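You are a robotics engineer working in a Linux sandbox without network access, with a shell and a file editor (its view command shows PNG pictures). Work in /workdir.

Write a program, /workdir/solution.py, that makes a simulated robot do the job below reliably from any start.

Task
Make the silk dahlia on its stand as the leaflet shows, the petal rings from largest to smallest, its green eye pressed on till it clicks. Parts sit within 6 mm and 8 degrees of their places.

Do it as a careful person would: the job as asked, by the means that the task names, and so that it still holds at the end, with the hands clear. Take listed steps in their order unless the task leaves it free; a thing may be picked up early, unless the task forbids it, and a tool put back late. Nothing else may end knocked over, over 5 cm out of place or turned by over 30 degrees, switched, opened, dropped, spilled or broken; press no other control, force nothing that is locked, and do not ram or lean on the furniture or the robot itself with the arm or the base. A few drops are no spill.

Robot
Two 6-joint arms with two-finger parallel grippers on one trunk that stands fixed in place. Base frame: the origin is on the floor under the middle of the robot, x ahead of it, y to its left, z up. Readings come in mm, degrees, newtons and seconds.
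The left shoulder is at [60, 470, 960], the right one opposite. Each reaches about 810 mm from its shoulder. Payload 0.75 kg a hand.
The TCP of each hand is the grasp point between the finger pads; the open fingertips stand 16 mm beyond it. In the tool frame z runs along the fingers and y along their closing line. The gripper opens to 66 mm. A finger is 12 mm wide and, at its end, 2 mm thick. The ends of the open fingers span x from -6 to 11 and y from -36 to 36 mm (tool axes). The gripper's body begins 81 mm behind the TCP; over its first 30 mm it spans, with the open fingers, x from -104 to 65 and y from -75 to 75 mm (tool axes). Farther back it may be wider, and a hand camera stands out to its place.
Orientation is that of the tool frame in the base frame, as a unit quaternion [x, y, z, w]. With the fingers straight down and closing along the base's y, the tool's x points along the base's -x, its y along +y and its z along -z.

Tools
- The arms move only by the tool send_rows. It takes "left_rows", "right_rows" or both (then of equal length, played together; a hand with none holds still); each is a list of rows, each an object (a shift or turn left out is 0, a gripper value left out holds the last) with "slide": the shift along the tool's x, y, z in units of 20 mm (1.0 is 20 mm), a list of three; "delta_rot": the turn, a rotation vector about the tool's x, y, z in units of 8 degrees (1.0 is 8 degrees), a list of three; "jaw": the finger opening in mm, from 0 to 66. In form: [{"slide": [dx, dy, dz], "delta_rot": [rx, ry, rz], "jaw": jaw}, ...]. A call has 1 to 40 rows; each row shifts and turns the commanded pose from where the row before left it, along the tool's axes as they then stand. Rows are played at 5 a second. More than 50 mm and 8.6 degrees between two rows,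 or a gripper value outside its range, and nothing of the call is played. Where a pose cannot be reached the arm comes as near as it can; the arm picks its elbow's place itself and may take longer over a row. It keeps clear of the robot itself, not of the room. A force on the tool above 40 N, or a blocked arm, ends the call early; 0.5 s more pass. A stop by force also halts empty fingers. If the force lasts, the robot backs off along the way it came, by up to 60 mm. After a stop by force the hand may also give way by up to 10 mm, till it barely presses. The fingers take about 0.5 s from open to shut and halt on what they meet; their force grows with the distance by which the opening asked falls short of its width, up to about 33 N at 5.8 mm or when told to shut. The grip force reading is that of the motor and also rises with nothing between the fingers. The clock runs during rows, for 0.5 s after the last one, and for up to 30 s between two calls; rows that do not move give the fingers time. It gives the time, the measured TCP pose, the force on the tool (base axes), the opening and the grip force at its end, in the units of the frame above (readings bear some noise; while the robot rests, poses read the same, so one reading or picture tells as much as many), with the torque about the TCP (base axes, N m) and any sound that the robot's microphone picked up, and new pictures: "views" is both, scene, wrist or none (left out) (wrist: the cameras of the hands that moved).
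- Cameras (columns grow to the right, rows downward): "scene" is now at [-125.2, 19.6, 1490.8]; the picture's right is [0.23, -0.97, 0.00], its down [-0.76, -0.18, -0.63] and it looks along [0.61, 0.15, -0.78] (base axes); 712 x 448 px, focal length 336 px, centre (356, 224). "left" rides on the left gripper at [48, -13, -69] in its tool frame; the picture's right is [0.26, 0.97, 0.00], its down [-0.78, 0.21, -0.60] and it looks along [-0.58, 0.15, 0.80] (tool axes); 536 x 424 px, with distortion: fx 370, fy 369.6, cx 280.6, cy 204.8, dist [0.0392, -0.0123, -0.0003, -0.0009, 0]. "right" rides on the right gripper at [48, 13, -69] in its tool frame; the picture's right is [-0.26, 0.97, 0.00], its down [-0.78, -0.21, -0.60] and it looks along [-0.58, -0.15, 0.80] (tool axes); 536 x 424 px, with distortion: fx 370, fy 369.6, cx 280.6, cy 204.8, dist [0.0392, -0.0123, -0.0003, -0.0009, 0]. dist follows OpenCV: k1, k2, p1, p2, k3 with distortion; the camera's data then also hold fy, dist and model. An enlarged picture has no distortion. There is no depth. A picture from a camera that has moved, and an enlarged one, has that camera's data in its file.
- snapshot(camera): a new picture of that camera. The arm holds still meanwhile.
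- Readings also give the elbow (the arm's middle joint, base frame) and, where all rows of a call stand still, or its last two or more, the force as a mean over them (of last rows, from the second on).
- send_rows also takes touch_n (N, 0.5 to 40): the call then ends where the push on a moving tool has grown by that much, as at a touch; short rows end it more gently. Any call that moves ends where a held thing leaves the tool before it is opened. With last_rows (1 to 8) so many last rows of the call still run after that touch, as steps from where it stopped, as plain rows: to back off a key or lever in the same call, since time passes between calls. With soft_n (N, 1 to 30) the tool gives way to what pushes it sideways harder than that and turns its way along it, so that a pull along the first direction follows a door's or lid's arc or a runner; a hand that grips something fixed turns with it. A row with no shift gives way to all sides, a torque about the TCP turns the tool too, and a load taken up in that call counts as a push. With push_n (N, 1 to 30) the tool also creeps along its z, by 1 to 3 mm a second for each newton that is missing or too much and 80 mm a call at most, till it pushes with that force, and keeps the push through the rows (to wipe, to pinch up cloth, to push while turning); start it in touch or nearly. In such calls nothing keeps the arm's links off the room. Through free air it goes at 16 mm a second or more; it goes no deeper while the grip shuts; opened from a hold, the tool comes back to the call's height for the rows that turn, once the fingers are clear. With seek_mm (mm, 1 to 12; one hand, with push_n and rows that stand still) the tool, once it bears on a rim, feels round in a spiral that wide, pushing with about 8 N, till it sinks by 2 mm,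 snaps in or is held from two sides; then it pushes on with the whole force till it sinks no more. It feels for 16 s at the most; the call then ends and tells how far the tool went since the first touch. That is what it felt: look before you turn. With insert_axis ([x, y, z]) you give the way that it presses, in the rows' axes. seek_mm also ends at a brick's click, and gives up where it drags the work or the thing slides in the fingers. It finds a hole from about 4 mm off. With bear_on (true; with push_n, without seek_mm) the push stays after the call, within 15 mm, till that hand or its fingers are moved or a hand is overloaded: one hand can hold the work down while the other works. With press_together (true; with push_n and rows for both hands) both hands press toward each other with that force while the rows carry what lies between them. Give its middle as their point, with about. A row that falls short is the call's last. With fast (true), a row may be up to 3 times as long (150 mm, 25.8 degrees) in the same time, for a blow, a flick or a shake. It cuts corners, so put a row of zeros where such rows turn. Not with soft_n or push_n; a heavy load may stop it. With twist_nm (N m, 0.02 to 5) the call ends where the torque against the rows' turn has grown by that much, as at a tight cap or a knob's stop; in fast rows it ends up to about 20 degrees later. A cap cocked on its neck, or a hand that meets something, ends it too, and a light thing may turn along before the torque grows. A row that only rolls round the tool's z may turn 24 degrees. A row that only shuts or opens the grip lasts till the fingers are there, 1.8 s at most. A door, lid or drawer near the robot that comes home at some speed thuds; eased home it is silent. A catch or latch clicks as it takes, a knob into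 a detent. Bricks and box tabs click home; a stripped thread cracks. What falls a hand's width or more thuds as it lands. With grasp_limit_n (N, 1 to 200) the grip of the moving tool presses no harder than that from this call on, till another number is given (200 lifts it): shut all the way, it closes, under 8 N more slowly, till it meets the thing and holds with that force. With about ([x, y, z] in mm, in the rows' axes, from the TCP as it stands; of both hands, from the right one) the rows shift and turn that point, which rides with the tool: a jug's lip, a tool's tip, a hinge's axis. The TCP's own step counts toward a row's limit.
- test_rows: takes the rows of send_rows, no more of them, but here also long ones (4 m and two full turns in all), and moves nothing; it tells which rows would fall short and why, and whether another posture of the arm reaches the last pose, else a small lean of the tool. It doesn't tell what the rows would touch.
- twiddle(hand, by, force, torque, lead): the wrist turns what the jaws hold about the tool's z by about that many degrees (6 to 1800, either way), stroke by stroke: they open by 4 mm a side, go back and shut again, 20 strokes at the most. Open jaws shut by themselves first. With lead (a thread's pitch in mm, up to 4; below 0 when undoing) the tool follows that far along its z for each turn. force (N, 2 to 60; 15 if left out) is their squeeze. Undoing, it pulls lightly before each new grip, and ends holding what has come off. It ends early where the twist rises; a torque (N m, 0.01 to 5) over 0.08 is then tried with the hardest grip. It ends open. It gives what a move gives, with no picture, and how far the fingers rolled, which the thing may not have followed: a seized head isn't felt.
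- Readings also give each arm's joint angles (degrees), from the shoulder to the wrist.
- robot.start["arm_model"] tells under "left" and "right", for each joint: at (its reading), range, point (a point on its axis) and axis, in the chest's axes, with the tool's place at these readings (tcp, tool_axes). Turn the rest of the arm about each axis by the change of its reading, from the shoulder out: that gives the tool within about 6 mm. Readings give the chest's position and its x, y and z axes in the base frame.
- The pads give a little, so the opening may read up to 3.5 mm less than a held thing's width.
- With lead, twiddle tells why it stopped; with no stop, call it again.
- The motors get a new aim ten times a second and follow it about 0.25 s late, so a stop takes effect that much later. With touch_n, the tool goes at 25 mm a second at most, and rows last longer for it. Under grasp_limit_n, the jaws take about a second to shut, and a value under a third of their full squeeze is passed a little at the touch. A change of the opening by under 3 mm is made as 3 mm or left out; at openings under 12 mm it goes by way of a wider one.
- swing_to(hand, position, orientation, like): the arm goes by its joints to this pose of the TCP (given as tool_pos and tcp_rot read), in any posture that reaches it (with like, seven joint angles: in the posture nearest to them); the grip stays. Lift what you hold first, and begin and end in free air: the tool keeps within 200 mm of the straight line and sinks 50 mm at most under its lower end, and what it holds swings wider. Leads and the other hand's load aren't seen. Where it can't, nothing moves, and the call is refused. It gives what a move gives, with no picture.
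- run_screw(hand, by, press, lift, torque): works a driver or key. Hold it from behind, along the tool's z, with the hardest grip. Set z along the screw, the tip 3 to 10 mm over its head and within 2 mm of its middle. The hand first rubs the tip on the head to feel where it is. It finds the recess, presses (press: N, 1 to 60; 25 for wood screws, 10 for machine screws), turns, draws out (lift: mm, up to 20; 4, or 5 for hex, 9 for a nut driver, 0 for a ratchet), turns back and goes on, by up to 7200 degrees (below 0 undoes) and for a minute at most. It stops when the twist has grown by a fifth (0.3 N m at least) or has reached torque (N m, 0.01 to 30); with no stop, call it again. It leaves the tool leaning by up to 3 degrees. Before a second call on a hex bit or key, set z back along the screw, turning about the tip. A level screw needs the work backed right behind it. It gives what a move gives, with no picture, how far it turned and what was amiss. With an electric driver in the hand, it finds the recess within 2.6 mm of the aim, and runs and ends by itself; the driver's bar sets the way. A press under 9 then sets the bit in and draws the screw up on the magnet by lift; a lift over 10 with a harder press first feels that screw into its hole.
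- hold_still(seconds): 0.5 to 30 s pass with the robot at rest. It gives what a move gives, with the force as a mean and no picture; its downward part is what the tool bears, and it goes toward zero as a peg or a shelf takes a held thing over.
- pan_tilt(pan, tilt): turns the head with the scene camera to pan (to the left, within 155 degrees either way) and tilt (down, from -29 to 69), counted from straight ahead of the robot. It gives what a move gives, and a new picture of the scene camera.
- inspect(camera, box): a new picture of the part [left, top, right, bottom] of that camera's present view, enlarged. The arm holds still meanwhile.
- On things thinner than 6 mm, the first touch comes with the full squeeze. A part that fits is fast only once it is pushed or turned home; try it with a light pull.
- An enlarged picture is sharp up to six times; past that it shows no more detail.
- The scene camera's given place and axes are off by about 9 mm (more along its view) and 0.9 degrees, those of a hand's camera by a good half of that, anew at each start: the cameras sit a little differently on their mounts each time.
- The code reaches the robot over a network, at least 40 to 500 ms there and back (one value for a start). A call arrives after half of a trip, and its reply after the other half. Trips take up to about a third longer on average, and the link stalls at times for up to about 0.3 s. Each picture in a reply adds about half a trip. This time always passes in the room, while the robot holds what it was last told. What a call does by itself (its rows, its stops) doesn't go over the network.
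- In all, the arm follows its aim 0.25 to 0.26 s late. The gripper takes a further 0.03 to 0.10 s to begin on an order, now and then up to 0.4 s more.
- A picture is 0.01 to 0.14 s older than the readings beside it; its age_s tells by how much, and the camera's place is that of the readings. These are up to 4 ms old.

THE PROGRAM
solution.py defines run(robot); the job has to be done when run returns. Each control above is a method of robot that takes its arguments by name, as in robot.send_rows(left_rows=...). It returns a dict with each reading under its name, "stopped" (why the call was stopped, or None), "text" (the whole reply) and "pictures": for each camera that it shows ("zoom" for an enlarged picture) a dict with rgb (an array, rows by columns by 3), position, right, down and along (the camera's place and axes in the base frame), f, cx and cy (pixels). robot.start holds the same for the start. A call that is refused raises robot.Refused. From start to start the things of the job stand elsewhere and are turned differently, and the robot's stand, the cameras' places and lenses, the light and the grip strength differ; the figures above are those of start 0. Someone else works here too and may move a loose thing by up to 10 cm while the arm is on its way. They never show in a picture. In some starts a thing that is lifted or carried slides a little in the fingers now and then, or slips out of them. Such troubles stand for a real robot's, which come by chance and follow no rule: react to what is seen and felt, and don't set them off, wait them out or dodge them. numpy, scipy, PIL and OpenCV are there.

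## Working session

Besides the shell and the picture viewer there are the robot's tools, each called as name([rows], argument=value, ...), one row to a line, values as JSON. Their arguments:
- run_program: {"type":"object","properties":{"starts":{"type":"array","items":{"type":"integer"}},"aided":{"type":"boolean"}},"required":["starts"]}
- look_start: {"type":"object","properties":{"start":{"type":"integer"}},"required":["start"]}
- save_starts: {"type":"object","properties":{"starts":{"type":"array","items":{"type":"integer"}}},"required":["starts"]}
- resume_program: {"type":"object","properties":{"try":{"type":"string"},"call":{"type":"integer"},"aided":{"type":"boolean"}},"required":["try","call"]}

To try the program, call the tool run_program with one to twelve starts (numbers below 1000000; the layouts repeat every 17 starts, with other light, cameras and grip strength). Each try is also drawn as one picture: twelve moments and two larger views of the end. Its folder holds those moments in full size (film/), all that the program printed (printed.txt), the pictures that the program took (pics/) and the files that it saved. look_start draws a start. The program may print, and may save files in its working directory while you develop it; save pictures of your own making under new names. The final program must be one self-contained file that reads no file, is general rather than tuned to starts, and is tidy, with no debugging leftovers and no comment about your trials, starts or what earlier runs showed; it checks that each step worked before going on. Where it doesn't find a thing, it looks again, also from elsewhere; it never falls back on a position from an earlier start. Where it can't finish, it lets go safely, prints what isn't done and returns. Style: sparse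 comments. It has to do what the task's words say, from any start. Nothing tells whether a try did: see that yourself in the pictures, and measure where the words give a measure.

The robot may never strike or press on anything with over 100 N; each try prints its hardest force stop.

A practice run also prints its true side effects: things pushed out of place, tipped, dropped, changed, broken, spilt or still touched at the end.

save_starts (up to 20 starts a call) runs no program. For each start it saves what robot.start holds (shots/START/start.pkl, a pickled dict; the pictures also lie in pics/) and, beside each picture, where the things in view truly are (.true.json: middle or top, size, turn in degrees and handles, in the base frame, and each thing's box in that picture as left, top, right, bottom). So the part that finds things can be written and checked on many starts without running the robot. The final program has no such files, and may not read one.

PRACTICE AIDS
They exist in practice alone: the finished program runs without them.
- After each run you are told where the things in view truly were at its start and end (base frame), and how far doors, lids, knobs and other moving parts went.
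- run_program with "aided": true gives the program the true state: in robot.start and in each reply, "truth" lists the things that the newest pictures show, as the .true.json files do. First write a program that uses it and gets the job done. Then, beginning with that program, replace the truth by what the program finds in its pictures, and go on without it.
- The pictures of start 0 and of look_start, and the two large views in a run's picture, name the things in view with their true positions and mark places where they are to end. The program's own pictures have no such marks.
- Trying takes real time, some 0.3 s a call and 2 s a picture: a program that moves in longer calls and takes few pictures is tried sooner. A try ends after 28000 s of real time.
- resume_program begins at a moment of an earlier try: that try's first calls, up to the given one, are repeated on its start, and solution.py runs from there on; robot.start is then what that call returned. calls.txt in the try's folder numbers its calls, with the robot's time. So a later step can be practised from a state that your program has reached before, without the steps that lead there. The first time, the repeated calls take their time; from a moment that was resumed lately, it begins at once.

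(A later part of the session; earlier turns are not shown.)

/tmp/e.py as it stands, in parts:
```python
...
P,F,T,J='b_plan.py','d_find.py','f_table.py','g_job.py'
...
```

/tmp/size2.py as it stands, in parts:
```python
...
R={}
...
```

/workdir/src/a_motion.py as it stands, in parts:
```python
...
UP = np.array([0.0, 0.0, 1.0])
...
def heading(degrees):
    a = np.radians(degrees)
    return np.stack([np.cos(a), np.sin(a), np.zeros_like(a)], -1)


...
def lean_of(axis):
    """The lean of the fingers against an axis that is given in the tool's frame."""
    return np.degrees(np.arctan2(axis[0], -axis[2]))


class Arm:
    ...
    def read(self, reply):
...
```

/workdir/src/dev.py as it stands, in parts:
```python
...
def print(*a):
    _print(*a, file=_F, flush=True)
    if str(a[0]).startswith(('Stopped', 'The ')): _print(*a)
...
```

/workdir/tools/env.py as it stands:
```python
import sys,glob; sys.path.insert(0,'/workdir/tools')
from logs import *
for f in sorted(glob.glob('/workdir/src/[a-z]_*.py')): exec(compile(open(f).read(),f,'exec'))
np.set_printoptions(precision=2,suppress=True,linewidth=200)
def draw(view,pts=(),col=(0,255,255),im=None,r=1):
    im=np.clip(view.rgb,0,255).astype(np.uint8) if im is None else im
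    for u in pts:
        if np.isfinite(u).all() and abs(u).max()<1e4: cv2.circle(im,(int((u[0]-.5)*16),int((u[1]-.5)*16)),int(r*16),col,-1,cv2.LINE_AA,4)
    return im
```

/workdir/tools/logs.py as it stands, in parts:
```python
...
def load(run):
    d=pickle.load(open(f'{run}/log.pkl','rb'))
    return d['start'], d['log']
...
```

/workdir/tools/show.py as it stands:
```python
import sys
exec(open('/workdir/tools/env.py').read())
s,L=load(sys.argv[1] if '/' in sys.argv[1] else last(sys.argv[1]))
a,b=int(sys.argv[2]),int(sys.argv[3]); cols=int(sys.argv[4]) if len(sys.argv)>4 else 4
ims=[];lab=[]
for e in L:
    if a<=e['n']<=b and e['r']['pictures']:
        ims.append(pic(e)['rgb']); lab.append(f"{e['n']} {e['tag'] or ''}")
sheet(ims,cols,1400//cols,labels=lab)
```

```bash
cd /workdir && python3 - <<'E'
exec(open('/workdir/tools/env.py').read())
for d in sorted(glob.glob('runs/04[34569]*')):
    try: s,L=load(d); k=[i for i,e in enumerate(L) if 'snap' in str(e['r'].get('heard'))][-1]
    except Exception: continue
    h='left' if 'left_rows' in L[k]['args'] else 'right'
    i0=max(i for i in range(k) if L[i]['call']=='inspect')
    while L[i0]['call']!='send_rows': i0-=1
    R0=Rotation.from_quat(L[i0]['r'][h+'_tcp_rot']).as_matrix(); R=Rotation.from_quat(L[k]['r'][h+'_tcp_rot']).as_matrix()
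    a,b=UP@R0,UP@R
    out=heading(L[k]['r'][h+'_joint angles'][0]*(1 if h=='right' else -1)); side=np.cross(UP,out); v=R@R0.T@UP
    t=lambda i:[t['tilt'] for t in L[i]['r']['truth'] if 'eye' in t['name']][0]
    print(d[5:],'lean %.0f d %.1f side %.1f | out %.1f aside %.1f | tilt %d %d'%(lean_of(a),lean_of(b)-lean_of(a),np.degrees(b[1]-a[1]),np.degrees(v@out),np.degrees(v@side),t(i0),t(k)),end=' || ')
E
```

```text
043_start53 lean 40 d 0.2 side -0.5 | out -0.3 aside -0.4 | tilt 1 1 || 043_start55 lean 35 d 0.6 side 1.0 | out -0.9 aside 0.7 | tilt 1 1 || 043_start57 lean 41 d 0.0 side -1.0 | out -1.0 aside 0.0 | tilt 0 1 || 043_start62 lean 42 d 0.8 side 0.4 | out -0.9 aside 0.1 | tilt 1 2 || 043_start69 lean 50 d 0.0 side -1.0 | out -1.0 aside 0.3 | tilt 2 1 || 044_start51 lean 41 d 0.0 side -0.9 | out -0.9 aside -0.0 | tilt 1 1 || 044_start62 lean 43 d 2.9 side 0.0 | out -2.8 aside -0.8 | tilt 2 4 || 044_start68 lean 41 d -0.2 side -1.6 | out -1.6 aside -0.3 | tilt 1 3 || 044_start75 lean 35 d 1.3 side -0.8 | out -1.5 aside -0.3 | tilt 2 3 || 045_start71 lean 39 d 0.4 side 1.4 | out -1.4 aside 0.2 | tilt 6 4 || 045_start78 lean 36 d 2.6 side -1.9 | out -3.1 aside -0.9 | tilt 5 7 || 045_start86 lean 42 d 0.6 side 0.6 | out -0.8 aside -0.3 | tilt 8 8 || 046_start88 lean 38 d 1.3 side 1.7 | out -1.8 aside 1.1 | tilt 0 2 || 046_start90 lean 33 d -0.6 side -0.4 | out -0.6 aside -0.5 | tilt 1 1 || 046_start93 lean 41 d -0.2 side -1.0 | out -1.0 aside -0.3 | tilt 1 2 || 046_start94 lean 38 d 0.6 side -2.6 | out -2.7 aside 0.1 | tilt 0 4 || 046_start96 lean 43 d 3.2 side 1.0 | out -3.4 aside 0.0 | tilt 1 2 || 046_start97 lean 39 d 0.9 side 0.8 | out -1.1 aside 0.4 | tilt 1 1 || 046_start98 lean 40 d 0.4 side 0.8 | out -0.9 aside -0.3 | tilt 1 0 || 049_start102 lean 37 d -0.4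 side 1.7 | out -1.7 aside 0.3 | tilt 1 2 || 049_start103 lean 60 d 0.6 side 0.9 | out -0.8 aside -0.7 | tilt 5 4 || 049_start104 lean 41 d 0.4 side -0.6 | out -0.5 aside -0.4 | tilt 1 2 || 049_start105 lean 40 d -0.3 side 1.1 | out 0.0 aside 1.2 | tilt 1 0 || 049_start106 lean 26 d 0.7 side 0.5 | out -0.9 aside 0.2 | tilt 1 0 || 049_start107 lean 32 d -0.1 side -1.0 | out -1.0 aside 0.2 | tilt 2 2 || 049_start109 lean 32 d 0.5 side -0.1 | out -0.5 aside 0.1 | tilt 1 1 || 049_start112 lean 38 d 2.4 side -1.4 | out -2.7 aside -0.4 | tilt 3 5 || 
```

```bash
cd /workdir && sed -n "/== put_on \['eye/,\$p" runs/045_start78/notes.txt | cut -c1-150 | grep -v sight; python3 tools/show.py runs/045_start78 780 808 5
```

```text
== put_on ['eye']
  [708]    view [-2.14 -3.88  0.94] tilt 1 1 mark 1.00
  [711]    view [-2.08 -4.01  1.25] tilt 1 1 mark 0.96
  [721] at [ 0.28 -0.38  0.41] up -0.4 [0.1 0.4 1.8] tilt 0 lean 0
  [723] in hand [1.18 0.17 8.24] moved 0.9 turned 0.0 lean 0.1 side 0.0 seen 0.1 -3.2 mark 0.78 14.9
  [723]    covered 8.4 reached 8.4
  [725] in hand [1.31 0.26 8.31] moved 0.2 turned 0.5 lean 0.6 side 0.0 seen 1.9 -2.4 mark 0.80 14.9
  [725] TROUBLE a place is out of the right hand's reach
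  [730] set down eye [ 529.5  -489.5   748.35] tilt 11
  [756]    view [ 0.62 -7.82 -6.97] tilt 1 1 mark 1.00
  [759]    view [ 0.6  -7.94 -6.45] tilt 0 0 mark 0.99
  [769] at [-1.09 -0.09  0.52] up -1.1 [-2.4 -1.1  1.2] tilt 0 lean 36
  [771] in hand [ 4.96  0.12 11.16] moved 0.6 turned 0.2 lean 35.8 side 0.0 seen 36.0 -1.0 mark 0.74 14.9
  [771]    covered 5.5 reached 8.4
  [773] in hand [ 4.84  0.08 11.4 ] moved 0.3 turned 0.0 lean 35.8 side 0.0 seen 36.1 -0.8 mark 0.79 14.9
  [775] in hand [ 5.17  0.12 11.27] moved 0.4 turned 0.0 lean 35.8 side 0.0 seen 35.4 0.1 mark 0.70 14.6
  [781] in hand [ 5.14  0.05 11.39] moved 0.1 turned 0.0 lean 35.8 side 0.0 seen 35.9 0.0 mark 0.74 14.6
  [788] pressed [-0.05  0.34 -3.15] [3.5 6.5 8.1]
  [788] MISS [-0.05  0.34 -3.15] [3.5 6.5 8.1]
  [798] in hand [ 5.04  0.08 12.  ] moved 0.6 turned 0.5 lean 35.3 side 0.0 seen 23.0 3.3 mark 0.65 14.6
  [804] in hand [ 4.99  0.04 11.97] moved 0.1 turned 0.0 lean 35.3 side 0.0 seen 32.2 3.7 mark 0.70 14.6
  [827] HEARD snap
  [827] pressed [-0.08  0.44 -9.37] [ 1.6  1.  15.3]
  [833] top eye dz 0.3 miss 1.1 share 0.75
END calls 837 cpu 87
```

View /tmp/m.png

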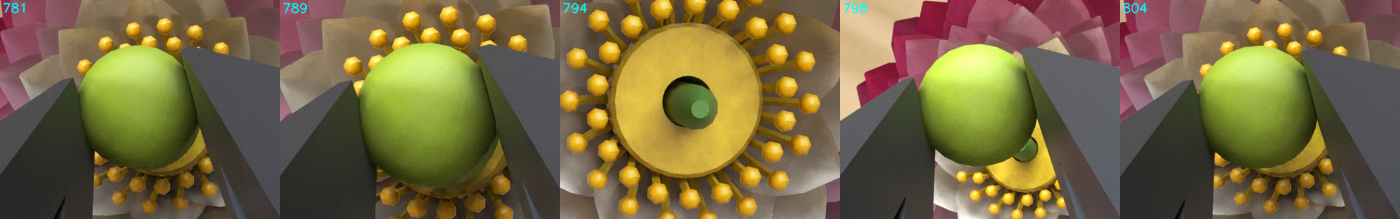

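```bash
cd /workdir; cat build.sh; wc -l src/*.py; cat src/g_job.py
```

```text
#!/bin/bash
# dev build: build.sh [run part]
cd /workdir; cat src/[a-y]_*.py "$@" src/dev.py > solution.py; python3 -m py_compile solution.py
  308 src/a_motion.py
   90 src/b_plan.py
  130 src/c_view.py
  267 src/d_find.py
   55 src/dev.py
  155 src/e_hand.py
  200 src/f_table.py
  791 src/g_job.py
 1996 total


TRIES = 8
PRESS = 26


class Part:
    """A loose part. Depths count down from the top of its hub; `outside` is the depth of a grip round the whole of it."""

    def __init__(self, name, colour, size, length, face=6.4, rim=0, lean=60, outside=None):
        self.name, self.colour, self.size, self.length, self.face, self.rim = name, colour, size, length, face, rim
        self.leans = np.arange(lean, -1, -3)
        self.outside = outside is not None
        self.depth = outside if self.outside else 4.6 if length < 10 else 6
        self.width = size if self.outside else 13
        self.jaw = min(size + 12, 66) if self.outside else 22
        self.place, self.leaves, self.tried, self.ruled_out, self.too_small = None, np.zeros(3), [], [], []

    def grip_point(self, hand):
        return hand.tip - ([2, 0, 1.5] if self.colour in ("leaf", "lime") else [0, 0, 2] if self.outside else [4.6, 0, 0.8])


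def leaflet_parts():
    return [Part("first leaf collar", "leaf", 124, 18, face=5.9, lean=65),
            Part("second leaf collar", "leaf", 124, 18, face=5.9, lean=65),
            Part("calyx", "green", 48, 12, lean=50),
            Part("124 mm ring", "pink", 124, 9, rim=3, lean=44),
            Part("110 mm ring", "pink", 110, 9, rim=11, lean=44),
            Part("96 mm ring", "pink", 96, 9, rim=15, lean=39),
            Part("82 mm ring", "pink", 82, 9, rim=17, lean=33),
            Part("62 mm ring", "pink", 62, 9, rim=19, outside=-11),
            Part("48 mm ring", "cream", 48, 9, rim=15, outside=-8),
            Part("stamen crown", "yellow", 30, 9, face=8.55, rim=5, outside=-4),
            Part("eye", "lime", 16, 14, outside=4.7)]


class Job:
    def __init__(self, robot):
        self.robot = robot
        self.hands = [Hand(robot, name) for name in HANDS]
        self.stem, self.parts = Part("stem", "green", 13, STEM_LENGTH), leaflet_parts()
        self.crown, self.eye = self.parts[-2:]
        self.loose = [self.stem, *self.parts]
        self.head = self.table = self.tabletop = self.stand = self.block = self.tip = self.leaves = self.offered = None
        self.walls, self.tries = [], 0
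        self.aligned = self.stem_taken = self.clicked = False

    def other(self, hand):
        return self.hands[hand is self.hands[0]]

    def seat(self, part):
        """How far below the stem's tip the top of a part belongs."""
        return KNOB - sum(below.length for below in self.parts[:self.parts.index(part) + 1])

    def flower(self):
        """The stand and what is on it as posts: x, y, radius, top."""
        posts = [] if self.stand is None else [(*self.stand[:2], 52, self.stand[2])]
        if self.tip is not None:
            posts.append((*self.tip[:2], 6, self.tip[2] + 5))
            posts += [(*self.tip[:2], part.size / 2 + 2, self.tip[2] - self.seat(part) + part.rim)
                      for part in self.parts if part not in self.loose]
        return posts

    def holder(self, doubt=0):
        """The block that the stem comes in, as posts."""
        posts = [] if self.block is None else [(*self.block[:2], 22, self.block[2])]
        return posts if self.stem.place is None else [*posts, (*self.stem.place[:2], 8 + doubt, self.stem.place[2])]

    def posts(self):
        return self.walls + self.flower() + self.holder(12 if self.aligned else 45)

    def take_stock(self, table, parts):
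        """Give these parts their places, where the map shows them."""
        table.open &= self.tabletop & ~table.covered(self.walls)
        if self.stand is None:
            self.stand = table.stand(np.r_[np.mean(AREA, 1), STAND_TOP], 700)
        table.open &= ~table.covered([(x, y, radius + 5, top + 5) for x, y, radius, top in self.flower()])
        if self.stem in parts:
            self.stem.place = tip = table.standing_stem()
            if self.stem_taken and (tip is None or min(norm((tip - hole)[:2]) for hole in (self.block, self.stand)) > 30):
                self.stem.place = table.lying_stem()
            elif tip is not None and not self.stem_taken:
                self.block = tip - UP * 146
        known = [(*part.place[:2], part.size / 3, part.place[2]) for part in self.parts if part.place is not None]
        table.open &= ~table.covered(known)
        for part, places in table.find([part for part in parts if part is not self.stem], self.holder()).items():
            places = [place for place in places if all(other.place is None or other.colour not in ("leaf", "green")
                                                       or norm(other.place - place) > 20 for other in self.parts)]
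            part.place = min(places, key=lambda place: sum(norm(place - out) < 20 for out in part.ruled_out), default=None)

    def survey(self):
        """Find the things on the table with the head's camera."""
        hand = min(self.hands, key=lambda hand: hand.p[2])
        self.go(hand, hand.parking())
        self.robot.tag = 'survey'
        table = self.table = Table(self.head.tiles())
        self.robot.snapshot(camera='scene'); self.robot.tag = None
        if self.tip is None:
            self.tabletop, self.walls = table.top(), table.leaflet()
            note('leaflet', np.mean(self.walls, 0))
        self.stand = self.stand if self.aligned else None
        old = [part.place for part in self.loose]
        for part in self.loose:
            part.place = None
        self.take_stock(table, [part for part in self.loose if all(hand.load is not part for hand in self.hands)])
        for part, o in zip(self.loose, old):
            if part.place is None or o is not None and norm(o - part.place) > 25: note('SURVEY', part.name, o, part.place)

    def follow_stand(self):
        """Where the head's camera shows the stand elsewhere, a hand's camera decides."""
        seen = self.table.stand(self.stand, 130)
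        if seen is not None and norm(seen - self.stand) > 10:
            what, old = ("stand's hole", self.stand) if self.tip is None else ("stem's tip", self.tip)
            hand = min(self.hands, key=lambda hand: (hand.load is not None, norm(seen - hand.shoulder)))
            self.face(hand, old + seen - self.stand, 220, 40)
            shift = self.sight_level(hand, what, old + seen - self.stand, 45) - old
            note('NOTE stand moved', seen - self.stand, shift)
            if norm(shift) > 7:
                self.stand, self.tip = self.stand + shift, None if self.tip is None else self.tip + shift
                self.survey()

    def search(self, found):
        """Look over the table with the hands' cameras till something is found."""
        for x, y in ((600, 90), (380, 130), (560, 400), (380, 400)):
            for hand in self.hands:
                if found():
                    return
                spot = np.array([x, y * hand.side, TABLE])
                note('NOTE search', spot)
                try:
                    self.face(hand, spot, 340, 35)
                except Trouble:
                    continue
                missing = [part for part in self.loose if part.place is None and all(h.load is not part for h in self.hands)]
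                self.take_stock(Table([hand.look(spot, 400)]), missing)

    def need(self, part):
        """Find a part; gives the hand to take it, the farther one where the nearer doesn't serve."""
        if part.place is None:
            self.survey()
        self.search(lambda: part.place is not None)
        if part.place is None:
            raise Trouble(f"the {part.name} is not to be seen")
        near, far = sorted(self.hands, key=lambda hand: norm(part.place - hand.shoulder))
        serves = self.tries % 4 != 3 and self.can_place(near, part)
        return near if serves or norm((part.place - far.shoulder)[:2]) > 690 else far

    def go(self, hand, q, **options):
        other = self.other(hand)
        if norm(other.q - other.parking()) > 8:
            other.follow(route(other, other.parking(), self.posts() + shadow(hand), other.load_balls()))
        hand.follow(route(hand, q, self.posts(), hand.load_balls()), **options)

    def rate(self, hand, spots, point, R, load=NOTHING):
        """The cost of bringing a point of the tool to each of the spots, for many tool axes."""
        rated = [rate_poses(hand, spot - R @ point, R, self.posts(), load) for spot in spots]
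        rolls = np.array([q[:, 5] for q, _ in rated])
        return np.max([cost for _, cost in rated], 0) + np.ptp(rolls, 0) / 20 + np.abs(rolls[0]) / 150

    def stance(self, hand, spots, point, R, extra=0.0, load=NOTHING):
        cost = self.rate(hand, spots, point, R, load) + extra
        if np.isinf(cost.min()):
            raise Trouble(f"a place is out of the {hand.hand} hand's reach")
        return R[np.argmin(cost)]

    def face(self, hand, target, distance, lean=23, axis=UP):
        """Bring the hand's camera before the target; at a lean of 23 it looks along the axis."""
        point = hand.before_camera(distance)
        R, leans = leanings(axis, np.arange(-12, 64, 5))
        extra = np.abs(leans - lean) / 4 + norm(hand.ik(target - R @ point, R) - hand.q) / 100
        R = self.stance(hand, [target], point, R, extra, OPEN_FINGERS)
        self.go(hand, hand.ik(target - R @ point, R), jaw=None if hand.load else 60, rest=2)

    def sight(self, hand, what, guess, spread, axis=UP):
        """Find a feature of the stem or the stand, first in a wide picture if need be."""
        shape, detail, least, fits = FEATURES[what]
        if spread > 10:
            guess = find_shape(hand.look(guess, spread + 6), guess, [axis], shape, detail, spread, fits)[0]
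        view = hand.look(guess, 9)
        point, _, share = find_shape(view, guess, [axis], shape, detail, min(spread, 10), fits)
        if share < 0.8: note('   sight', what, point, 'share %.2f' % share)
        if share < least - 0.15 * (hand.load is self.stem):
            raise Trouble(f"the {what} is not where it was expected")
        return view, point

    def sight_level(self, hand, what, guess, spread):
        """A feature's place from one view, where its height is known."""
        view, point = self.sight(hand, what, guess, spread)
        return view.on_plane(view.project(point), guess)

    def measure(self, hand, what, guess, spread, distance=140):
        """A feature's place from two views."""
        rays = []
        for lean in (48, 20):
            self.face(hand, guess, distance, lean)
            view, guess = self.sight(hand, what, guess, spread)
            rays.append((view.eye, guess - view.eye))
            spread = 6
        return crossing(rays)[0] if angle(rays[0][1], rays[1][1]) > 12 else guess

    def outline(self, hand, part):
        """The top and axis of the crown or the stem, however it lies, from its outline in slanting views."""
        planes = []
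        for way in unit(UP + heading(hand.q[0] + np.array([180, 300, 60, 120, 240, 0]))):
            if len(planes) < 3:
                try:
                    self.face(hand, part.place, 160 + part.length / 2, axis=way)
                except Trouble:
                    continue
                found = outline_planes(hand.look(part.place, 50 + part.length / 2), part.colour, part.place)
                planes += [found] * (len(found) > 5)
        top, axis, off = fit_outline(np.vstack(planes), PROFILES[part.colour], part.place) if len(planes) > 1 else (0, 0, np.inf)
        note('outline', len(planes), top, axis, 'off %.2f' % off)
        if off > 0.4 + part.length / 100:
            part.ruled_out.append(part.place)
            raise Trouble(f"the {part.name} is not where it was seen")
        return top, axis

    def calibrate(self, hand):
        """Learn the arm's and its camera's errors by looking at one hub from many postures."""
        hand.forget()
        self.need(self.stem)
        near = sorted((part for part in self.parts[2:9] if part.place is not None),
                      key=lambda part: abs(norm(part.place[:2] - hand.shoulder[:2]) - 470))
        if not near:
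            raise Trouble("no petal ring is to be seen")
        part = near[self.tries % min(len(near), 3)]
        spot, biases, misses = part.place, [], 0
        for q in viewing_poses(hand, spot, self.posts(), 11):
            self.go(hand, q, jaw=60, rest=3)
            poses, mark = self.hub(hand, part, spot, UP, 35, 45)
            biases.append(hand.view.bias)
            misses = 0 if mark > 0.6 else misses + 1
            if misses == 3:
                break
            if not misses:
                spot, scatter = hand.fit_errors(poses[0][0])
        note('calibrated', hand.hand, part.name, len(hand.sightings), hand.zero, 'scatter %.2f' % scatter if hand.sightings else '')
        if len(hand.sightings) < 8 or scatter > 1.0:
            raise Trouble(f"the {part.name} did not serve to calibrate the {hand.hand} arm")
        hand.bias = np.median(biases, 0)
        self.go(hand, PARK + [0, 0, 0, 0, -15, 0])
        hand.find_fingertips()

    def align(self):
        """Both arms see the stand's hole; their distances to it tell what their waists are off by."""
        self.search(lambda: self.stand is not None)
        if self.stand is None:
            raise Trouble("the stand is not to be seen")
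        seen = [self.measure(hand, "stand's hole", self.stand, 40) for hand in self.hands]
        if norm(self.measure(self.hands[0], "stand's hole", seen[0], 6) - seen[0]) > 4:
            raise Trouble("the stand has moved")
        ways = np.array([np.cross(UP, point - hand.shoulder)[:2] for point, hand in zip(seen, self.hands)])
        turns = np.degrees(np.linalg.solve((ways * [[1], [-1]]).T, (seen[1] - seen[0])[:2]))
        note('waists', turns, seen[0][2], seen[1][2])
        if np.abs(turns).max() > 4.5 or max(abs(point[2] - STAND_TOP) for point in seen) > 12:
            raise Trouble("the arms disagree about the stand")
        for hand, by, point in zip(self.hands, turns, seen):
            hand.correct(hand.zero + [by, 0, 0, 0, 0, 0], UP * (STAND_TOP - point[2]))
        hole = np.r_[seen[1][:2] + ways[1] * np.radians(turns[1]), STAND_TOP]
        self.head.correct(self.stand, hole)
        self.stand, self.aligned = hole, True
        self.survey()

    def take_stem(self, hand):
        tip = self.stem.place
        self.face(hand, tip, 150, (50, 35, 62)[self.tries % 3])
        tip = self.sight_level(hand, "stem's tip", tip, 30 + 5 * self.tries)
        self.block, self.stem.place = tip - UP * 146, None
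        point = hand.tip - [0, 0, 3]
        R = self.stance(hand, [tip - UP * 22, tip + UP * 40], point, leanings(UP, [44])[0])
        self.stem.place = tip
        self.go(hand, hand.ik(tip + UP * 23 - R @ point, R), jaw=60, rest=2)
< truncated lines 287-503 >
....reach_for(grip, point, clear, way)
            note('at', hand.R.T @ (hand.at(point) - grip), 'up %.1f' % short, hand.force, 'tilt %.0f' % angle(axis, UP), 'lean %.0f' % angle(-R[:, 2], axis))
            if short > -2 or not part.outside:
                break
            hand.move(grip - way * (clear + 10) - R @ point, R, 8)
        if short > 3:
            raise Trouble(f"the fingers don't get at the {part.name}")
        hand.unload()
        hand.grip(0, grasp_limit_n=200 if part is self.eye else 10 if part.outside else 15)
        hand.load, hand.held = part, (hand.R.T @ (grip + axis * depth - hand.p), hand.R.T @ axis)
        part.place, part.leaves = None, part.leaves @ hand.R
        self.in_hand(hand)
        if not self.well_held(hand):
            hand.release(part.jaw)
            raise Trouble(f"the grip on the {part.name} is poor")
        return way

    def turn_crown(self, hand, top, axis):
        """Take a crown that has tumbled from above, and set it down nearer to upright."""
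        crown, point, grip = self.crown, self.crown.grip_point(hand), top - axis
        R = self.choose_grasp(hand, crown, grip, axis, -UP)
        self.go(hand, hand.ik(grip + UP * 50 - R @ point, R), jaw=crown.jaw)
        hand.move(grip + UP * 28 - R @ point, R, 8)
        hand.reach_for(grip, point, 18, -UP)
        note('turn crown', hand.at(point) - grip, 'lean %.0f' % lean_of(axis @ R))
        hand.unload()
        hand.grip(0, grasp_limit_n=15)
        hand.load, hand.held, crown.place = crown, ((top - hand.p) @ hand.R, axis @ hand.R), None
        if hand.width < 10:
            raise Trouble("the stamen crown is not in the fingers")
        self.back_off(hand)
        crown.place = self.set_down(hand)
        self.back_off(hand)

    def well_held(self, hand):
        """The pads have to cover enough of a hub or the eye, but not reach down to where the stamens will be."""
        part, (top, axis) = hand.load, hand.held
        if part.outside and part is not self.eye or abs(lean_of(axis)) > 75:
            return True
        covered, reached = hand.tip[2] - top[2], (top - hand.tip + [5, 0, 0]) @ axis
        note('   covered %.1f reached %.1f' % (covered, reached))
        return covered > 2.8 - self.tries / 2 and (part is not self.eye or reached < 10 + self.tries / 2)

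    def pick(self, hand, part):
        for _ in range(4 * (part is self.crown)):
            top, axis = self.outline(hand, part)
            self.offered, part.place = None, top
            if axis[2] > 0.55:
                break
            self.turn_crown(hand, top, axis)
        top, axis = self.locate(hand, part)
        self.offered = None
        if part.colour == "pink" and part.size > 62 and petal_span(hand.look(top, 80), top, axis) < 0.86 * part.size:
            part.too_small.append(part.place)
            raise Trouble(f"a smaller ring lies where the {part.name} was expected")
        way = self.grasp(hand, part, top, axis)
        hand.move(hand.p + unit(UP - way) * 28, step=8, rest=2)
        self.in_hand(hand)

    def in_hand(self, hand):
        """Measure how the part sits in the fingers; gives the lower end of its bore, and its axis."""
        part, (top, axis) = hand.load, hand.held
        if hand.width < 0.6 * part.width:
            raise Trouble(f"the {part.name} is not in the fingers")
        poses, mark = self.hub(hand, part, hand.at(top), hand.R @ axis, 6, 28)
        if mark < 0.4:
            poses, mark = self.hub(hand, part, hand.at(top), hand.R @ axis, 16, 28 if part is self.eye else 56)
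        if mark < 0.4:
            raise Trouble(f"the {part.name} sits badly in the fingers")
        seen, seen_axis = min(poses, key=lambda pose: angle(pose[1], hand.R @ axis))
        sight, square = unit(seen - hand.view.eye) @ hand.R, part is self.eye or not part.outside
        held = (seen - hand.p) @ hand.R, likely_axis(seen_axis @ hand.R, sight, axis, 0.015 if part is self.eye else 0.006, square)
        if part is self.eye:
            held = held[0] + 5 * (held[1] - seen_axis @ hand.R), held[1]
        note('in hand', held[0], 'moved %.1f turned %.1f' % (norm(held[0] - top), angle(held[1], axis)), 'lean %.1f side %.1f' % (lean_of(held[1]), np.degrees(held[1][1])), 'seen %.1f %.1f' % (lean_of(seen_axis @ hand.R), np.degrees((seen_axis @ hand.R)[1])), 'mark %.2f' % mark, hand.width)
        hand.held = held
        return held[0] - held[1] * part.length, held[1]

    def bring_over(self, hand, part):
        """Carry the held part to just above the stem's tip; gives the lower end of its bore."""
        for _ in range(3):
            top, axis = hand.held
            end = top - axis * part.length
            R = leanings(UP, [lean_of(axis)])[0]
            R = R @ turn_onto(axis, R[0].T @ UP)
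            extra = self.askew(R @ part.leaves) if part.colour == "leaf" else 0.0
            R = self.stance(hand, [self.tip + UP * 40, self.tip - UP * 12], end, R, extra)
            self.go(hand, hand.ik(self.tip + UP * 40 - R @ end, R), rest=2)
            end, now = self.in_hand(hand)
            if angle(now, axis) < 8:
                R = turn_onto(R @ now, UP) @ R
                hand.move(self.tip + UP * 22 - R @ end, R, 6)
                hand.lower(self.tip, end, [15, 10, 7, 5])
                end, now = self.in_hand(hand)
                if angle(hand.R @ now, UP) < 6:
                    hand.hover(self.tip, end, 3.5, 0.5)
                    return end
        raise Trouble(f"the {part.name} doesn't keep still in the fingers")

    def slide_on(self, hand, part, end):
        """Lower the part along the stem, and let it go once the tip shows through it."""
        if not hand.sink(self.tip, end, 3):
            return False
        deep = part.length + 4 if part.outside else min(45, self.seat(part) + part.length - 8)
        hand.lower(self.tip, end, np.linspace(-5, -deep, int(deep / 7) + 2)[1:])
        through = hand.sink(self.tip, end, part.length + 1)
        share = find_shape(hand.look(self.tip, 9), self.tip, [UP], tip_lines, 0.14, 6, is_green)[2]
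        note('down', hand.at(end) - self.tip, hand.force, 'share %.2f' % share)
        return through and share > 0.55

    def press_on(self, hand, part, end):
        """Push the eye till it clicks; False if it lands beside the tip. If it jams, it is left on the tip."""
        hand.heard_click = False
        hand.sink(self.tip, end, 1.5)
        for _ in range(25):
            depth = (self.tip - hand.at(end))[2]
            if hand.heard_click or hand.force[2] > (PRESS if depth > 3 else 14):
                break
            hand.creep(self.tip - UP * (depth + 3), end, within=0.8 if depth > 2.5 else 5)
        note('pressed', hand.at(end) - self.tip, hand.force)
        self.clicked = hand.heard_click
        if depth > 5 and not self.clicked:
            hand.move(hand.p + UP * (depth - 5))
        return self.clicked or depth > 3.5

    def press_again(self):
        """Take a new grip on the eye where it sits on the tip."""
        hand = min(self.hands, key=lambda hand: self.placing_costs(hand, self.eye)[1].min())
        self.eye.place = self.tip + UP * 9
        self.grasp(hand, self.eye, self.locate(hand, self.eye)[0], UP)
        end = self.in_hand(hand)[0]
        self.tip = np.r_[hand.at(end)[:2], self.tip[2]]
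        self.press_on(hand, self.eye, end)
        self.let_go(hand, end)

    def is_on(self, part):
        """Whether the part's top shows on the stem at the height where it belongs."""
        def hub_lines(view, top, axis):
            return np.vstack([circle_lines(top, axis, radius, 96) for radius in (3, part.face)])

        axis = unit(self.tip - self.stand + UP * 17)
        top = self.tip - axis * (-4 if part is self.eye else self.seat(part))
        for hand in sorted(self.hands, key=lambda hand: norm(hand.p - top)) * 2:
            self.face(hand, top, 170, 55)
            if part is self.eye:
                poses, share = self.eye_pose(hand, top, UP, 6, 14)
                seen = poses[0][0]
            else:
                seen, _, share = find_shape(hand.look(top, 18), top, [UP], hub_lines, 0.4, 12, tilt=1)
            seen, miss = crossing([(hand.view.eye, seen - hand.view.eye), (top, axis)])
            note('top', part.name, 'dz %.1f miss %.1f share %.2f' % (seen[2] - top[2], miss, share))
            near = miss < 4 and -8 < seen[2] - top[2] < 14 if part is self.eye else miss < 2 and -part.length / 2 < seen[2] - top[2] < 7
            if share > (0.6 if part.outside else 0.42) and near:
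                if part is self.parts[0]:
                    self.leaves = find_leaves(hand.look(top, 55), top, UP)
                return True
            if part is not self.eye:
                self.face(hand, self.tip, 130)
                self.sight_tip(hand)
        return False

    def put_on(self, part):
        if not (part is self.offered and self.is_on(part)):
            self.thread(self.need(part), part)
        elif part is self.eye and not self.clicked:
            self.press_again()
        if part is self.eye and not self.clicked:
            raise Trouble("the eye has not clicked")
        if not self.is_on(part):
            raise Trouble(f"the {part.name} is not seen in its place")
        self.loose.remove(part)

    def thread(self, hand, part):
        direct = self.can_place(hand, part)
        if direct:
            self.find_tip(hand, part)
        self.pick(hand, part)
        if not (direct and -20 < lean_of(hand.held[1]) < 75):
            raise Trouble(f"the {part.name} has to be taken anew")
        self.offered = part
        for _ in range(4):
            end = self.bring_over(hand, part)
            if (self.press_on if part is self.eye else self.slide_on)(hand, part, end):
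                break
            note('MISS', hand.at(end) - self.tip, hand.force)
            hand.look(hand.at(hand.held[0]), 12)
            hand.move(hand.p + UP * (self.tip[2] + 25 - hand.at(end)[2]), step=8)
            self.face(self.other(hand), self.tip, 130)
            self.sight_tip(self.other(hand))
        else:
            raise Trouble(f"the {part.name} doesn't go on the stem")
        self.let_go(hand, end)

    def let_go(self, hand, end):
        """Open only a little, so that no finger catches in the petals, and rise over the tip."""
        part = hand.load
        hand.release(max(hand.width, part.width) + (4 if part is self.eye else 6))
        if part is self.eye:
            hand.move(hand.p + UP * 14 - unit(across(hand.R[:, 0], UP)) * 14, step=5)
        hand.move(hand.p + UP * (self.tip[2] + 30 - hand.at(end)[2]), step=12)

    def resting_pose(self, hand, middle):
        """A free spot for the middle of the held part and tool axes that set it near upright; the stem is laid flat."""
        part, (top, axis) = hand.load, hand.held
        R = leanings(UP, np.arange(-80, 81, 2))[0][::3]
        rim = np.vstack([circle(top + axis * part.rim, axis, part.size / 2), circle(top - axis * part.length, axis, 8)])
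        lifts = UP * -((rim - middle) @ R[:, 2].T).min(0)[:, None]
        tilts = np.abs(angle(R @ axis, UP) - 90 * (part is self.stem))
        hands = [hand] if self.can_place(hand, part) else self.hands
        best = np.inf, None, None
        for rank, spot in enumerate(self.table.free_spots(hands, max(part.size, part.length) / 2, self.posts())):
            if rank / 2 > best[0]:
                break
            outward = (R @ axis) @ unit(across(spot - hand.shoulder, UP))
            cost = self.rate(hand, [spot + lifts, spot + lifts + UP * 40], middle, R)
            cost += tilts / 2 + 30 * np.maximum(outward + 0.2, 0) + rank / 2
            if cost.min() < best[0]:
                best = cost.min(), spot + lifts[np.argmin(cost)], R[np.argmin(cost)]
        if np.isinf(best[0]):
            raise Trouble(f"there is no room to put the {part.name} down")
        return best[1:]

    def set_down(self, hand):
        middle = hand.held[0] - hand.held[1] * hand.load.length / 2
        spot, R = self.resting_pose(hand, middle)
        note('set down', hand.load.name, spot, 'tilt %.0f' % angle(R @ hand.held[1], UP))
        self.go(hand, hand.ik(spot + UP * 45 - R @ middle, R))
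        hand.move(spot + UP * 15 - R @ middle, R, 8)
        hand.lower(spot, middle, [10, 6, 3, 1, 0, -1, -2])
        hand.release(min(hand.width + 14, 66))
        self.offered = None
        return spot

    def back_off(self, hand):
        """Go straight up, over the stem's tip if that is near."""
        fingers = hand.at(hand.tip)
        near = self.tip is not None and norm((fingers - self.tip)[:2]) < 70
        try:
            hand.rise(np.clip(self.tip[2] + 40 - fingers[2], 35, 90) if near else 35)
        except Trouble:
            hand.move(hand.p - heading(hand.q[0]) * 40, step=10)

    def recover(self):
        for hand in self.hands:
            hand.grip(None)
            if hand.load and hand.width < 2:
                hand.load = None
            if not hand.load:
                hand.grip(max(hand.width, 22))
            self.back_off(hand)
            if hand.load and hand.load is not self.stem:
                self.set_down(hand)
                self.back_off(hand)
        self.survey()
        if self.aligned:
            self.follow_stand()

    def attempt(self, step, *args):
        print('==', step.__name__, [getattr(a, 'name', None) or a.hand for a in args])
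        for self.tries in range(TRIES):
            try:
                if self.tries:
                    self.recover()
                return step(*args)
            except (Trouble, self.robot.Refused) as trouble:
                reason = trouble
                note('TROUBLE', trouble)
        raise Trouble(reason)

    def work(self):
        for hand in self.hands:
            hand.swing(PARK)
        self.head = Head(self.robot)
        self.survey()
        for hand in self.hands:
            self.attempt(self.calibrate, hand)
        self.attempt(self.align)
        self.attempt(self.set_stem)
        for part in self.parts:
            self.attempt(self.put_on, part)

    def leave(self):
        """Put down whatever is still held, and take the hands away."""
        for hand in sorted(self.hands, key=lambda hand: hand.load is None):
            try:
                if hand.load:
                    self.back_off(hand)
                    self.set_down(hand)
                self.back_off(hand)
                hand.follow(route(hand, PARK, self.posts(), hand.load_balls()))
            except (Trouble, self.robot.Refused) as trouble:
                print(f"The {hand.hand} hand could not be put away: {trouble}")


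def run(robot):
    job = Job(robot)
    try:
        job.work()
    except (Trouble, robot.Refused) as trouble:
        print(f"Stopped, as {trouble}. Not in place: {', '.join(part.name for part in job.loose)}.")
    finally:
        job.leave()
```

```bash
cd /workdir; sed -n 283,506p src/g_job.py
```

```text
        tip[2] = max(tip[2], TABLE + 2.5)
        grip, point = tip - axis * 24, hand.tip - [0, 0, 1]
        R, leans = leanings(axis, range(52, 69, 4))
        R = self.stance(hand, [grip, grip + UP * 40], point, R, 60 * np.abs(R[:, 2, 1]) + np.abs(leans - 60) / 2)
        self.go(hand, hand.ik(grip + UP * 45 - R @ point, R), jaw=30)
        hand.move(grip + UP * 20 - R @ point, R, 8)
        short = hand.reach_for(grip - UP * 2, point, 12, -UP)
        note('lying stem', short, hand.force, 'lean', angle(-R[:, 2], axis))
        hand.unload()
        self.lift_stem(hand, tip, axis)

    def lift_stem(self, hand, tip, axis):
        hand.grip(0, grasp_limit_n=200)
        hand.load, self.stem.place, self.stem_taken = self.stem, None, True
        hand.held = (tip - hand.p) @ hand.R, unit(axis @ hand.R * [1, 0, 1])
        self.stem_in_hand(hand)
        hand.move(hand.p + UP * 55, step=8, rest=2)

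    def stem_in_hand(self, hand):
        tip, axis = hand.held
        if not 2 < hand.width < 7:
            raise Trouble("the stem is not in the fingers")
        tip = hand.R.T @ (self.sight(hand, "stem's tip", hand.at(tip), 9, hand.R @ axis)[1] - hand.p)
        note('stem in hand', tip, hand.width)
        hand.held = tip, axis
        return tip - axis * STEM_LENGTH

    def find_foot(self, hand):
        """The fingers hide the stem's foot from their own camera, so the other hand looks at it from two sides."""
        other, posts = self.other(hand), self.posts() + shadow(hand)
        point, R = other.before_camera(280), leanings(UP, range(55, 81, 5))[0]
        q, cost = rate_poses(other, self.stand + UP * 25 - R @ point, R, posts, OPEN_FINGERS)
        sights = unit(across(R @ (point - other.seat[0]), UP))
        skew = 10 / (1.02 - (sights @ sights.T) ** 2)
        tip, axis = hand.held
        low, rods = hand.at(tip - axis * (STEM_LENGTH - 25)), {}
        for _ in range(7):
            costs = cost + (skew[min(rods)] if rods else (cost + skew).min(1) + norm(q - other.q) / 200)
            k = np.argmin(costs)
            if len(rods) == 2 or np.isinf(costs[k]):
                break
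            other.follow(route(other, q[k], posts, OPEN_FINGERS), jaw=60, rest=2)
            try:
                spot = self.sight_level(other, "stand's hole", self.stand, 12) + low - self.stand
                rods[k] = find_rod(other.look(spot, 32), spot)
            except Trouble as trouble:
                note('NOTE', trouble)
            cost[sights @ sights[k] > 0.99] = np.inf
        if len(rods) < 2:
            raise Trouble("the stem's foot is not to be seen over the stand's hole")
        offsets, sides = zip(*rods.values())
        shift = np.linalg.lstsq(sides, offsets, rcond=None)[0]
        note('foot', shift, 'angle %.0f' % angle(*sides))
        hand.held = tip, unit((hand.at(tip) - low - shift) @ hand.R)
        return tip - hand.held[1] * STEM_LENGTH

    def plant_stem(self, hand):
        axis, end = hand.held[1], self.stem_in_hand(hand)
        R = self.stance(hand, [self.stand + UP * 40, self.stand - UP * 35], end, leanings(UP, [lean_of(axis)])[0])
        R = turn_onto(R @ axis, UP) @ R
        self.go(hand, hand.ik(self.stand + UP * 35 - R @ end, R), rest=2)
        for _ in range(8):
            guess, end = self.stem_in_hand(hand), self.find_foot(hand)
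            R = turn_onto(hand.R @ hand.held[1], UP) @ hand.R
            hand.move(self.stand + UP * 18 - R @ end, R, 6)
            if norm(end - guess) < 3:
                hand.lower(self.stand, end, [13, 9, 6, 4])
                hand.hover(self.stand, end, 3, 0.7)
                if hand.sink(self.stand, end, 4):
                    hand.lower(self.stand, end, [-9, -15, -21, -26, -30], within=0.9)
                note('planted', hand.at(end) - self.stand, hand.force)
                if (hand.at(end) - self.stand)[2] < -22:
                    break
                note('MISS')
                hand.move(hand.p + UP * (self.stand[2] + 20 - hand.at(end)[2]), step=8)
        else:
            raise Trouble("the stem doesn't go into the stand")
        hand.release(60)
        self.tip = self.stand + UP * TIP_HEIGHT
        hand.move(hand.p + UP * 45)

    def set_stem(self):
        hand = max(self.hands, key=lambda hand: hand.load is self.stem)
        if self.tip is None:
            if hand.load is None:
                hand = self.need(self.stem)
                (self.take_stem if self.stem.place[2] > STAND_TOP else self.take_lying_stem)(hand)
            self.plant_stem(hand)
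        other = self.other(hand)
        tip = self.measure(hand, "stem's tip", self.tip, 10, 130)
        note('tip', tip - self.stand)
        if abs(tip[2] - self.stand[2] - TIP_HEIGHT) > 4:
            raise Trouble("the stem is not down in the stand")
        other.correct(other.zero, tip - self.measure(other, "stem's tip", tip, 9, 130))
        self.tip = tip
        self.loose.remove(self.stem)

    def hub(self, hand, part, spot, axis, spread, tilt):
        """Two poses (top, axis) of a part that one picture leaves open, and a mark up to 1."""
        if part is self.eye:
            return self.eye_pose(hand, spot, axis, spread, tilt)
        if spread > 6:
            poses, _ = find_bore(hand.look(spot, spread + 8), spot, axis, 3.0, part.face, spread, tilt)
            spot, axis, tilt = *poses[0], 14
        return find_bore(hand.look(spot, 10), spot, axis, 3.0, part.face, 6, tilt)

    def eye_pose(self, hand, top, axis, spread, tilt):
        middle = top - 7 * axis
        if spread > 6:
            middle = find_eye(hand.look(middle, spread + 10), middle, [axis], spread, 20)[0]
        view = hand.look(middle, 15)
        axes = axes_round(axis, 14) if tilt < 30 else [UP, *circle(0, UP, 1, 12)]
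        middle, axis, share = find_eye(view, middle, axes, 6, 10)
        if tilt >= 30 and abs(axis[2]) > 0.7:
            up = axis * np.sign(axis[2])
            axis = -up if find_bore(view, middle + 7 * up, up, 2.7, 7.4, 5, 14)[1] > 0.6 else up
            middle, axis, share = find_eye(view, middle, [axis], 4, 10)
        return [(middle + 7 * axis, axis)] * 2, share

    def locate(self, hand, part):
        """The top and axis of a loose part, from two views that agree."""
        spot, found, ways = part.place, [], [UP, *unit(UP + circle(0, UP, 0.53, 6))]
        while ways:
            try:
                self.face(hand, spot, 150 if found else 180, axis=ways.pop(0))
            except Trouble:
                continue
            poses, mark = self.hub(hand, part, spot, UP, 12 if found else 40, 56)
            note('   view', poses[0][0] - part.place, 'tilt %.0f %.0f mark %.2f' % (angle(poses[0][1], UP), angle(poses[1][1], UP), mark))
            if mark < 0.5:
                continue
            sight = unit(hand.view.eye - poses[0][0])
            for (top, axis), (earlier, earlier_sight) in sorted(((a, b) for a in poses for b in found),
                                                                key=lambda pair: angle(pair[0][1], pair[1][0][1])):
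                if angle(sight, earlier_sight) > 12 and angle(axis, earlier[1]) < 9 and norm(top - earlier[0]) < 6:
                    axis = unit(axis + earlier[1])
                    return top, UP * np.sign(axis[2]) if abs(axis[2]) > 0.997 else axis
            found += [(pose, sight) for pose in poses]
            spot = poses[0][0] - (7 * (poses[0][1] - UP) if part is self.eye else 0)
            ways.sort(key=lambda way: min(angle(way, pose[1]) for pose in poses) + norm(way - heading(hand.q[0] + 180)) * 10)
        part.ruled_out.append(part.place)
        raise Trouble(f"the {part.name} is not where it was seen")

    def over_stem(self, part):
        return [self.tip + UP * (part.length - part.depth + height) for height in (40, -12)]

    def placing_costs(self, hand, part):
        R, leans = leanings(UP, part.leans)
        return R, self.rate(hand, self.over_stem(part), part.grip_point(hand), R) + np.abs(leans - min(40, leans[0] - 5)) / 6

    def can_place(self, hand, part):
        return part is self.stem or np.isfinite(self.placing_costs(hand, part)[1].min())

    def sight_tip(self, hand):
        self.tip = self.sight_level(hand, "stem's tip", self.tip, 25 if self.tries > 1 else 9)

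    def find_tip(self, hand, part):
        """Measure the stem's tip from the posture in which the part is to go on."""
        R, costs = self.placing_costs(hand, part)
        R = R[np.argmin(costs)]
        self.go(hand, hand.ik(self.over_stem(part)[0] - R @ part.grip_point(hand), R), jaw=60, rest=2)
        self.sight_tip(hand)

    def askew(self, leaves):
        """The cost of leaves that don't point like those on the stem, as the leaflet has them."""
        return 0.0 if self.leaves is None else (90 - np.abs(angle(leaves, self.leaves) - 90)) / 3

    def choose_grasp(self, hand, part, grip, axis, way):
        """Tool axes from which the part can be both taken and put on, else just taken, to be set down better."""
        point, R = part.grip_point(hand), leanings(axis, part.leans)[0]
        placing, costs = self.placing_costs(hand, part)
        costs = costs.reshape(len(part.leans), 1, -1)
        if part.colour == "leaf":
            part.leaves = find_leaves(hand.look(grip, 55), grip + axis * part.depth, axis)
            held = (part.leaves @ R).reshape(len(part.leans), -1, 3)
            costs = costs + self.askew(np.einsum("lpij,lgj->lgpi", placing.reshape(len(held), -1, 3, 3), held))
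        costs = np.broadcast_to(np.minimum(costs.min(2), 55), (len(costs), len(R) // len(costs))).ravel()
        if part in (self.crown, self.eye):
            turning = leanings(axis, [-138, -135, -100, -90, 90, 100, 135, 138])[0]
            R, costs = np.vstack([R, turning]), np.r_[costs, np.full(len(turning), 60)]
        near = [(*other.place[:2], min(other.size / 2, 50), other.place[2] + other.rim)
                for other in self.loose if other is not part and other.place is not None]
        fingers = grip + np.einsum("nij,kj->nki", R, finger_cloud(part.jaw) + hand.tip - point)
        gap = np.minimum(gap_to(fingers, self.posts() + near), fingers[..., 2] - TABLE + 9).min(1)
        costs = costs + (np.maximum(12 - gap, 0) / 3) ** 2
        if part is self.eye or axis[2] < 0.5:
            costs = costs + np.maximum(grip[2] - 6 - fingers[..., 2].min(1), 0) ** 2
        for closing in part.tried:
            costs = costs + 8 * np.abs(R[:, :, 1] @ closing) ** 8
        R = self.stance(hand, [grip, grip - way * 40], point, R, costs)
        part.tried.append(R[:, 1])
        return R

    def grasp(self, hand, part, top, axis):
        """Close the fingers on a part; gives the way they came."""
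        depth = part.depth if axis[2] > -0.5 else part.length - part.depth
        way = -UP if part is self.eye else -axis
        point, grip = part.grip_point(hand), top - axis * depth
        R = self.choose_grasp(hand, part, grip, axis, way)
        clear = part.rim + part.depth + 7 if part.outside else part.depth + 5
        self.go(hand, hand.ik(grip - way * (clear + 35) - R @ point, R), jaw=part.jaw)
        hand.move(grip - way * (clear + 10) - R @ point, R, 8, rest=2)
        poses, mark = self.hub(hand, part, top, axis, 6, 14)
        if mark < 0.4:
            raise Trouble(f"the {part.name} has moved")
        grip = poses[0][0] - (poses[0][1] if part is self.eye else axis) * depth
        for _ in range(3):
            short = hand.reach_for(grip, point, clear, way)
            note('at', hand.R.T @ (hand.at(point) - grip), 'up %.1f' % short, hand.force, 'tilt %.0f' % angle(axis, UP), 'lean %.0f' % angle(-R[:, 2], axis))
            if short > -2 or not part.outside:
                break
            hand.move(grip - way * (clear + 10) - R @ point, R, 8)
        if short > 3:
            raise Trouble(f"the fingers don't get at the {part.name}")
        hand.unload()
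        hand.grip(0, grasp_limit_n=200 if part is self.eye else 10 if part.outside else 15)
        hand.load, hand.held = part, (hand.R.T @ (grip + axis * depth - hand.p), hand.R.T @ axis)
        part.place, part.leaves = None, part.leaves @ hand.R
        self.in_hand(hand)
        if not self.well_held(hand):
            hand.release(part.jaw)
            raise Trouble(f"the grip on the {part.name} is poor")
        return way
```

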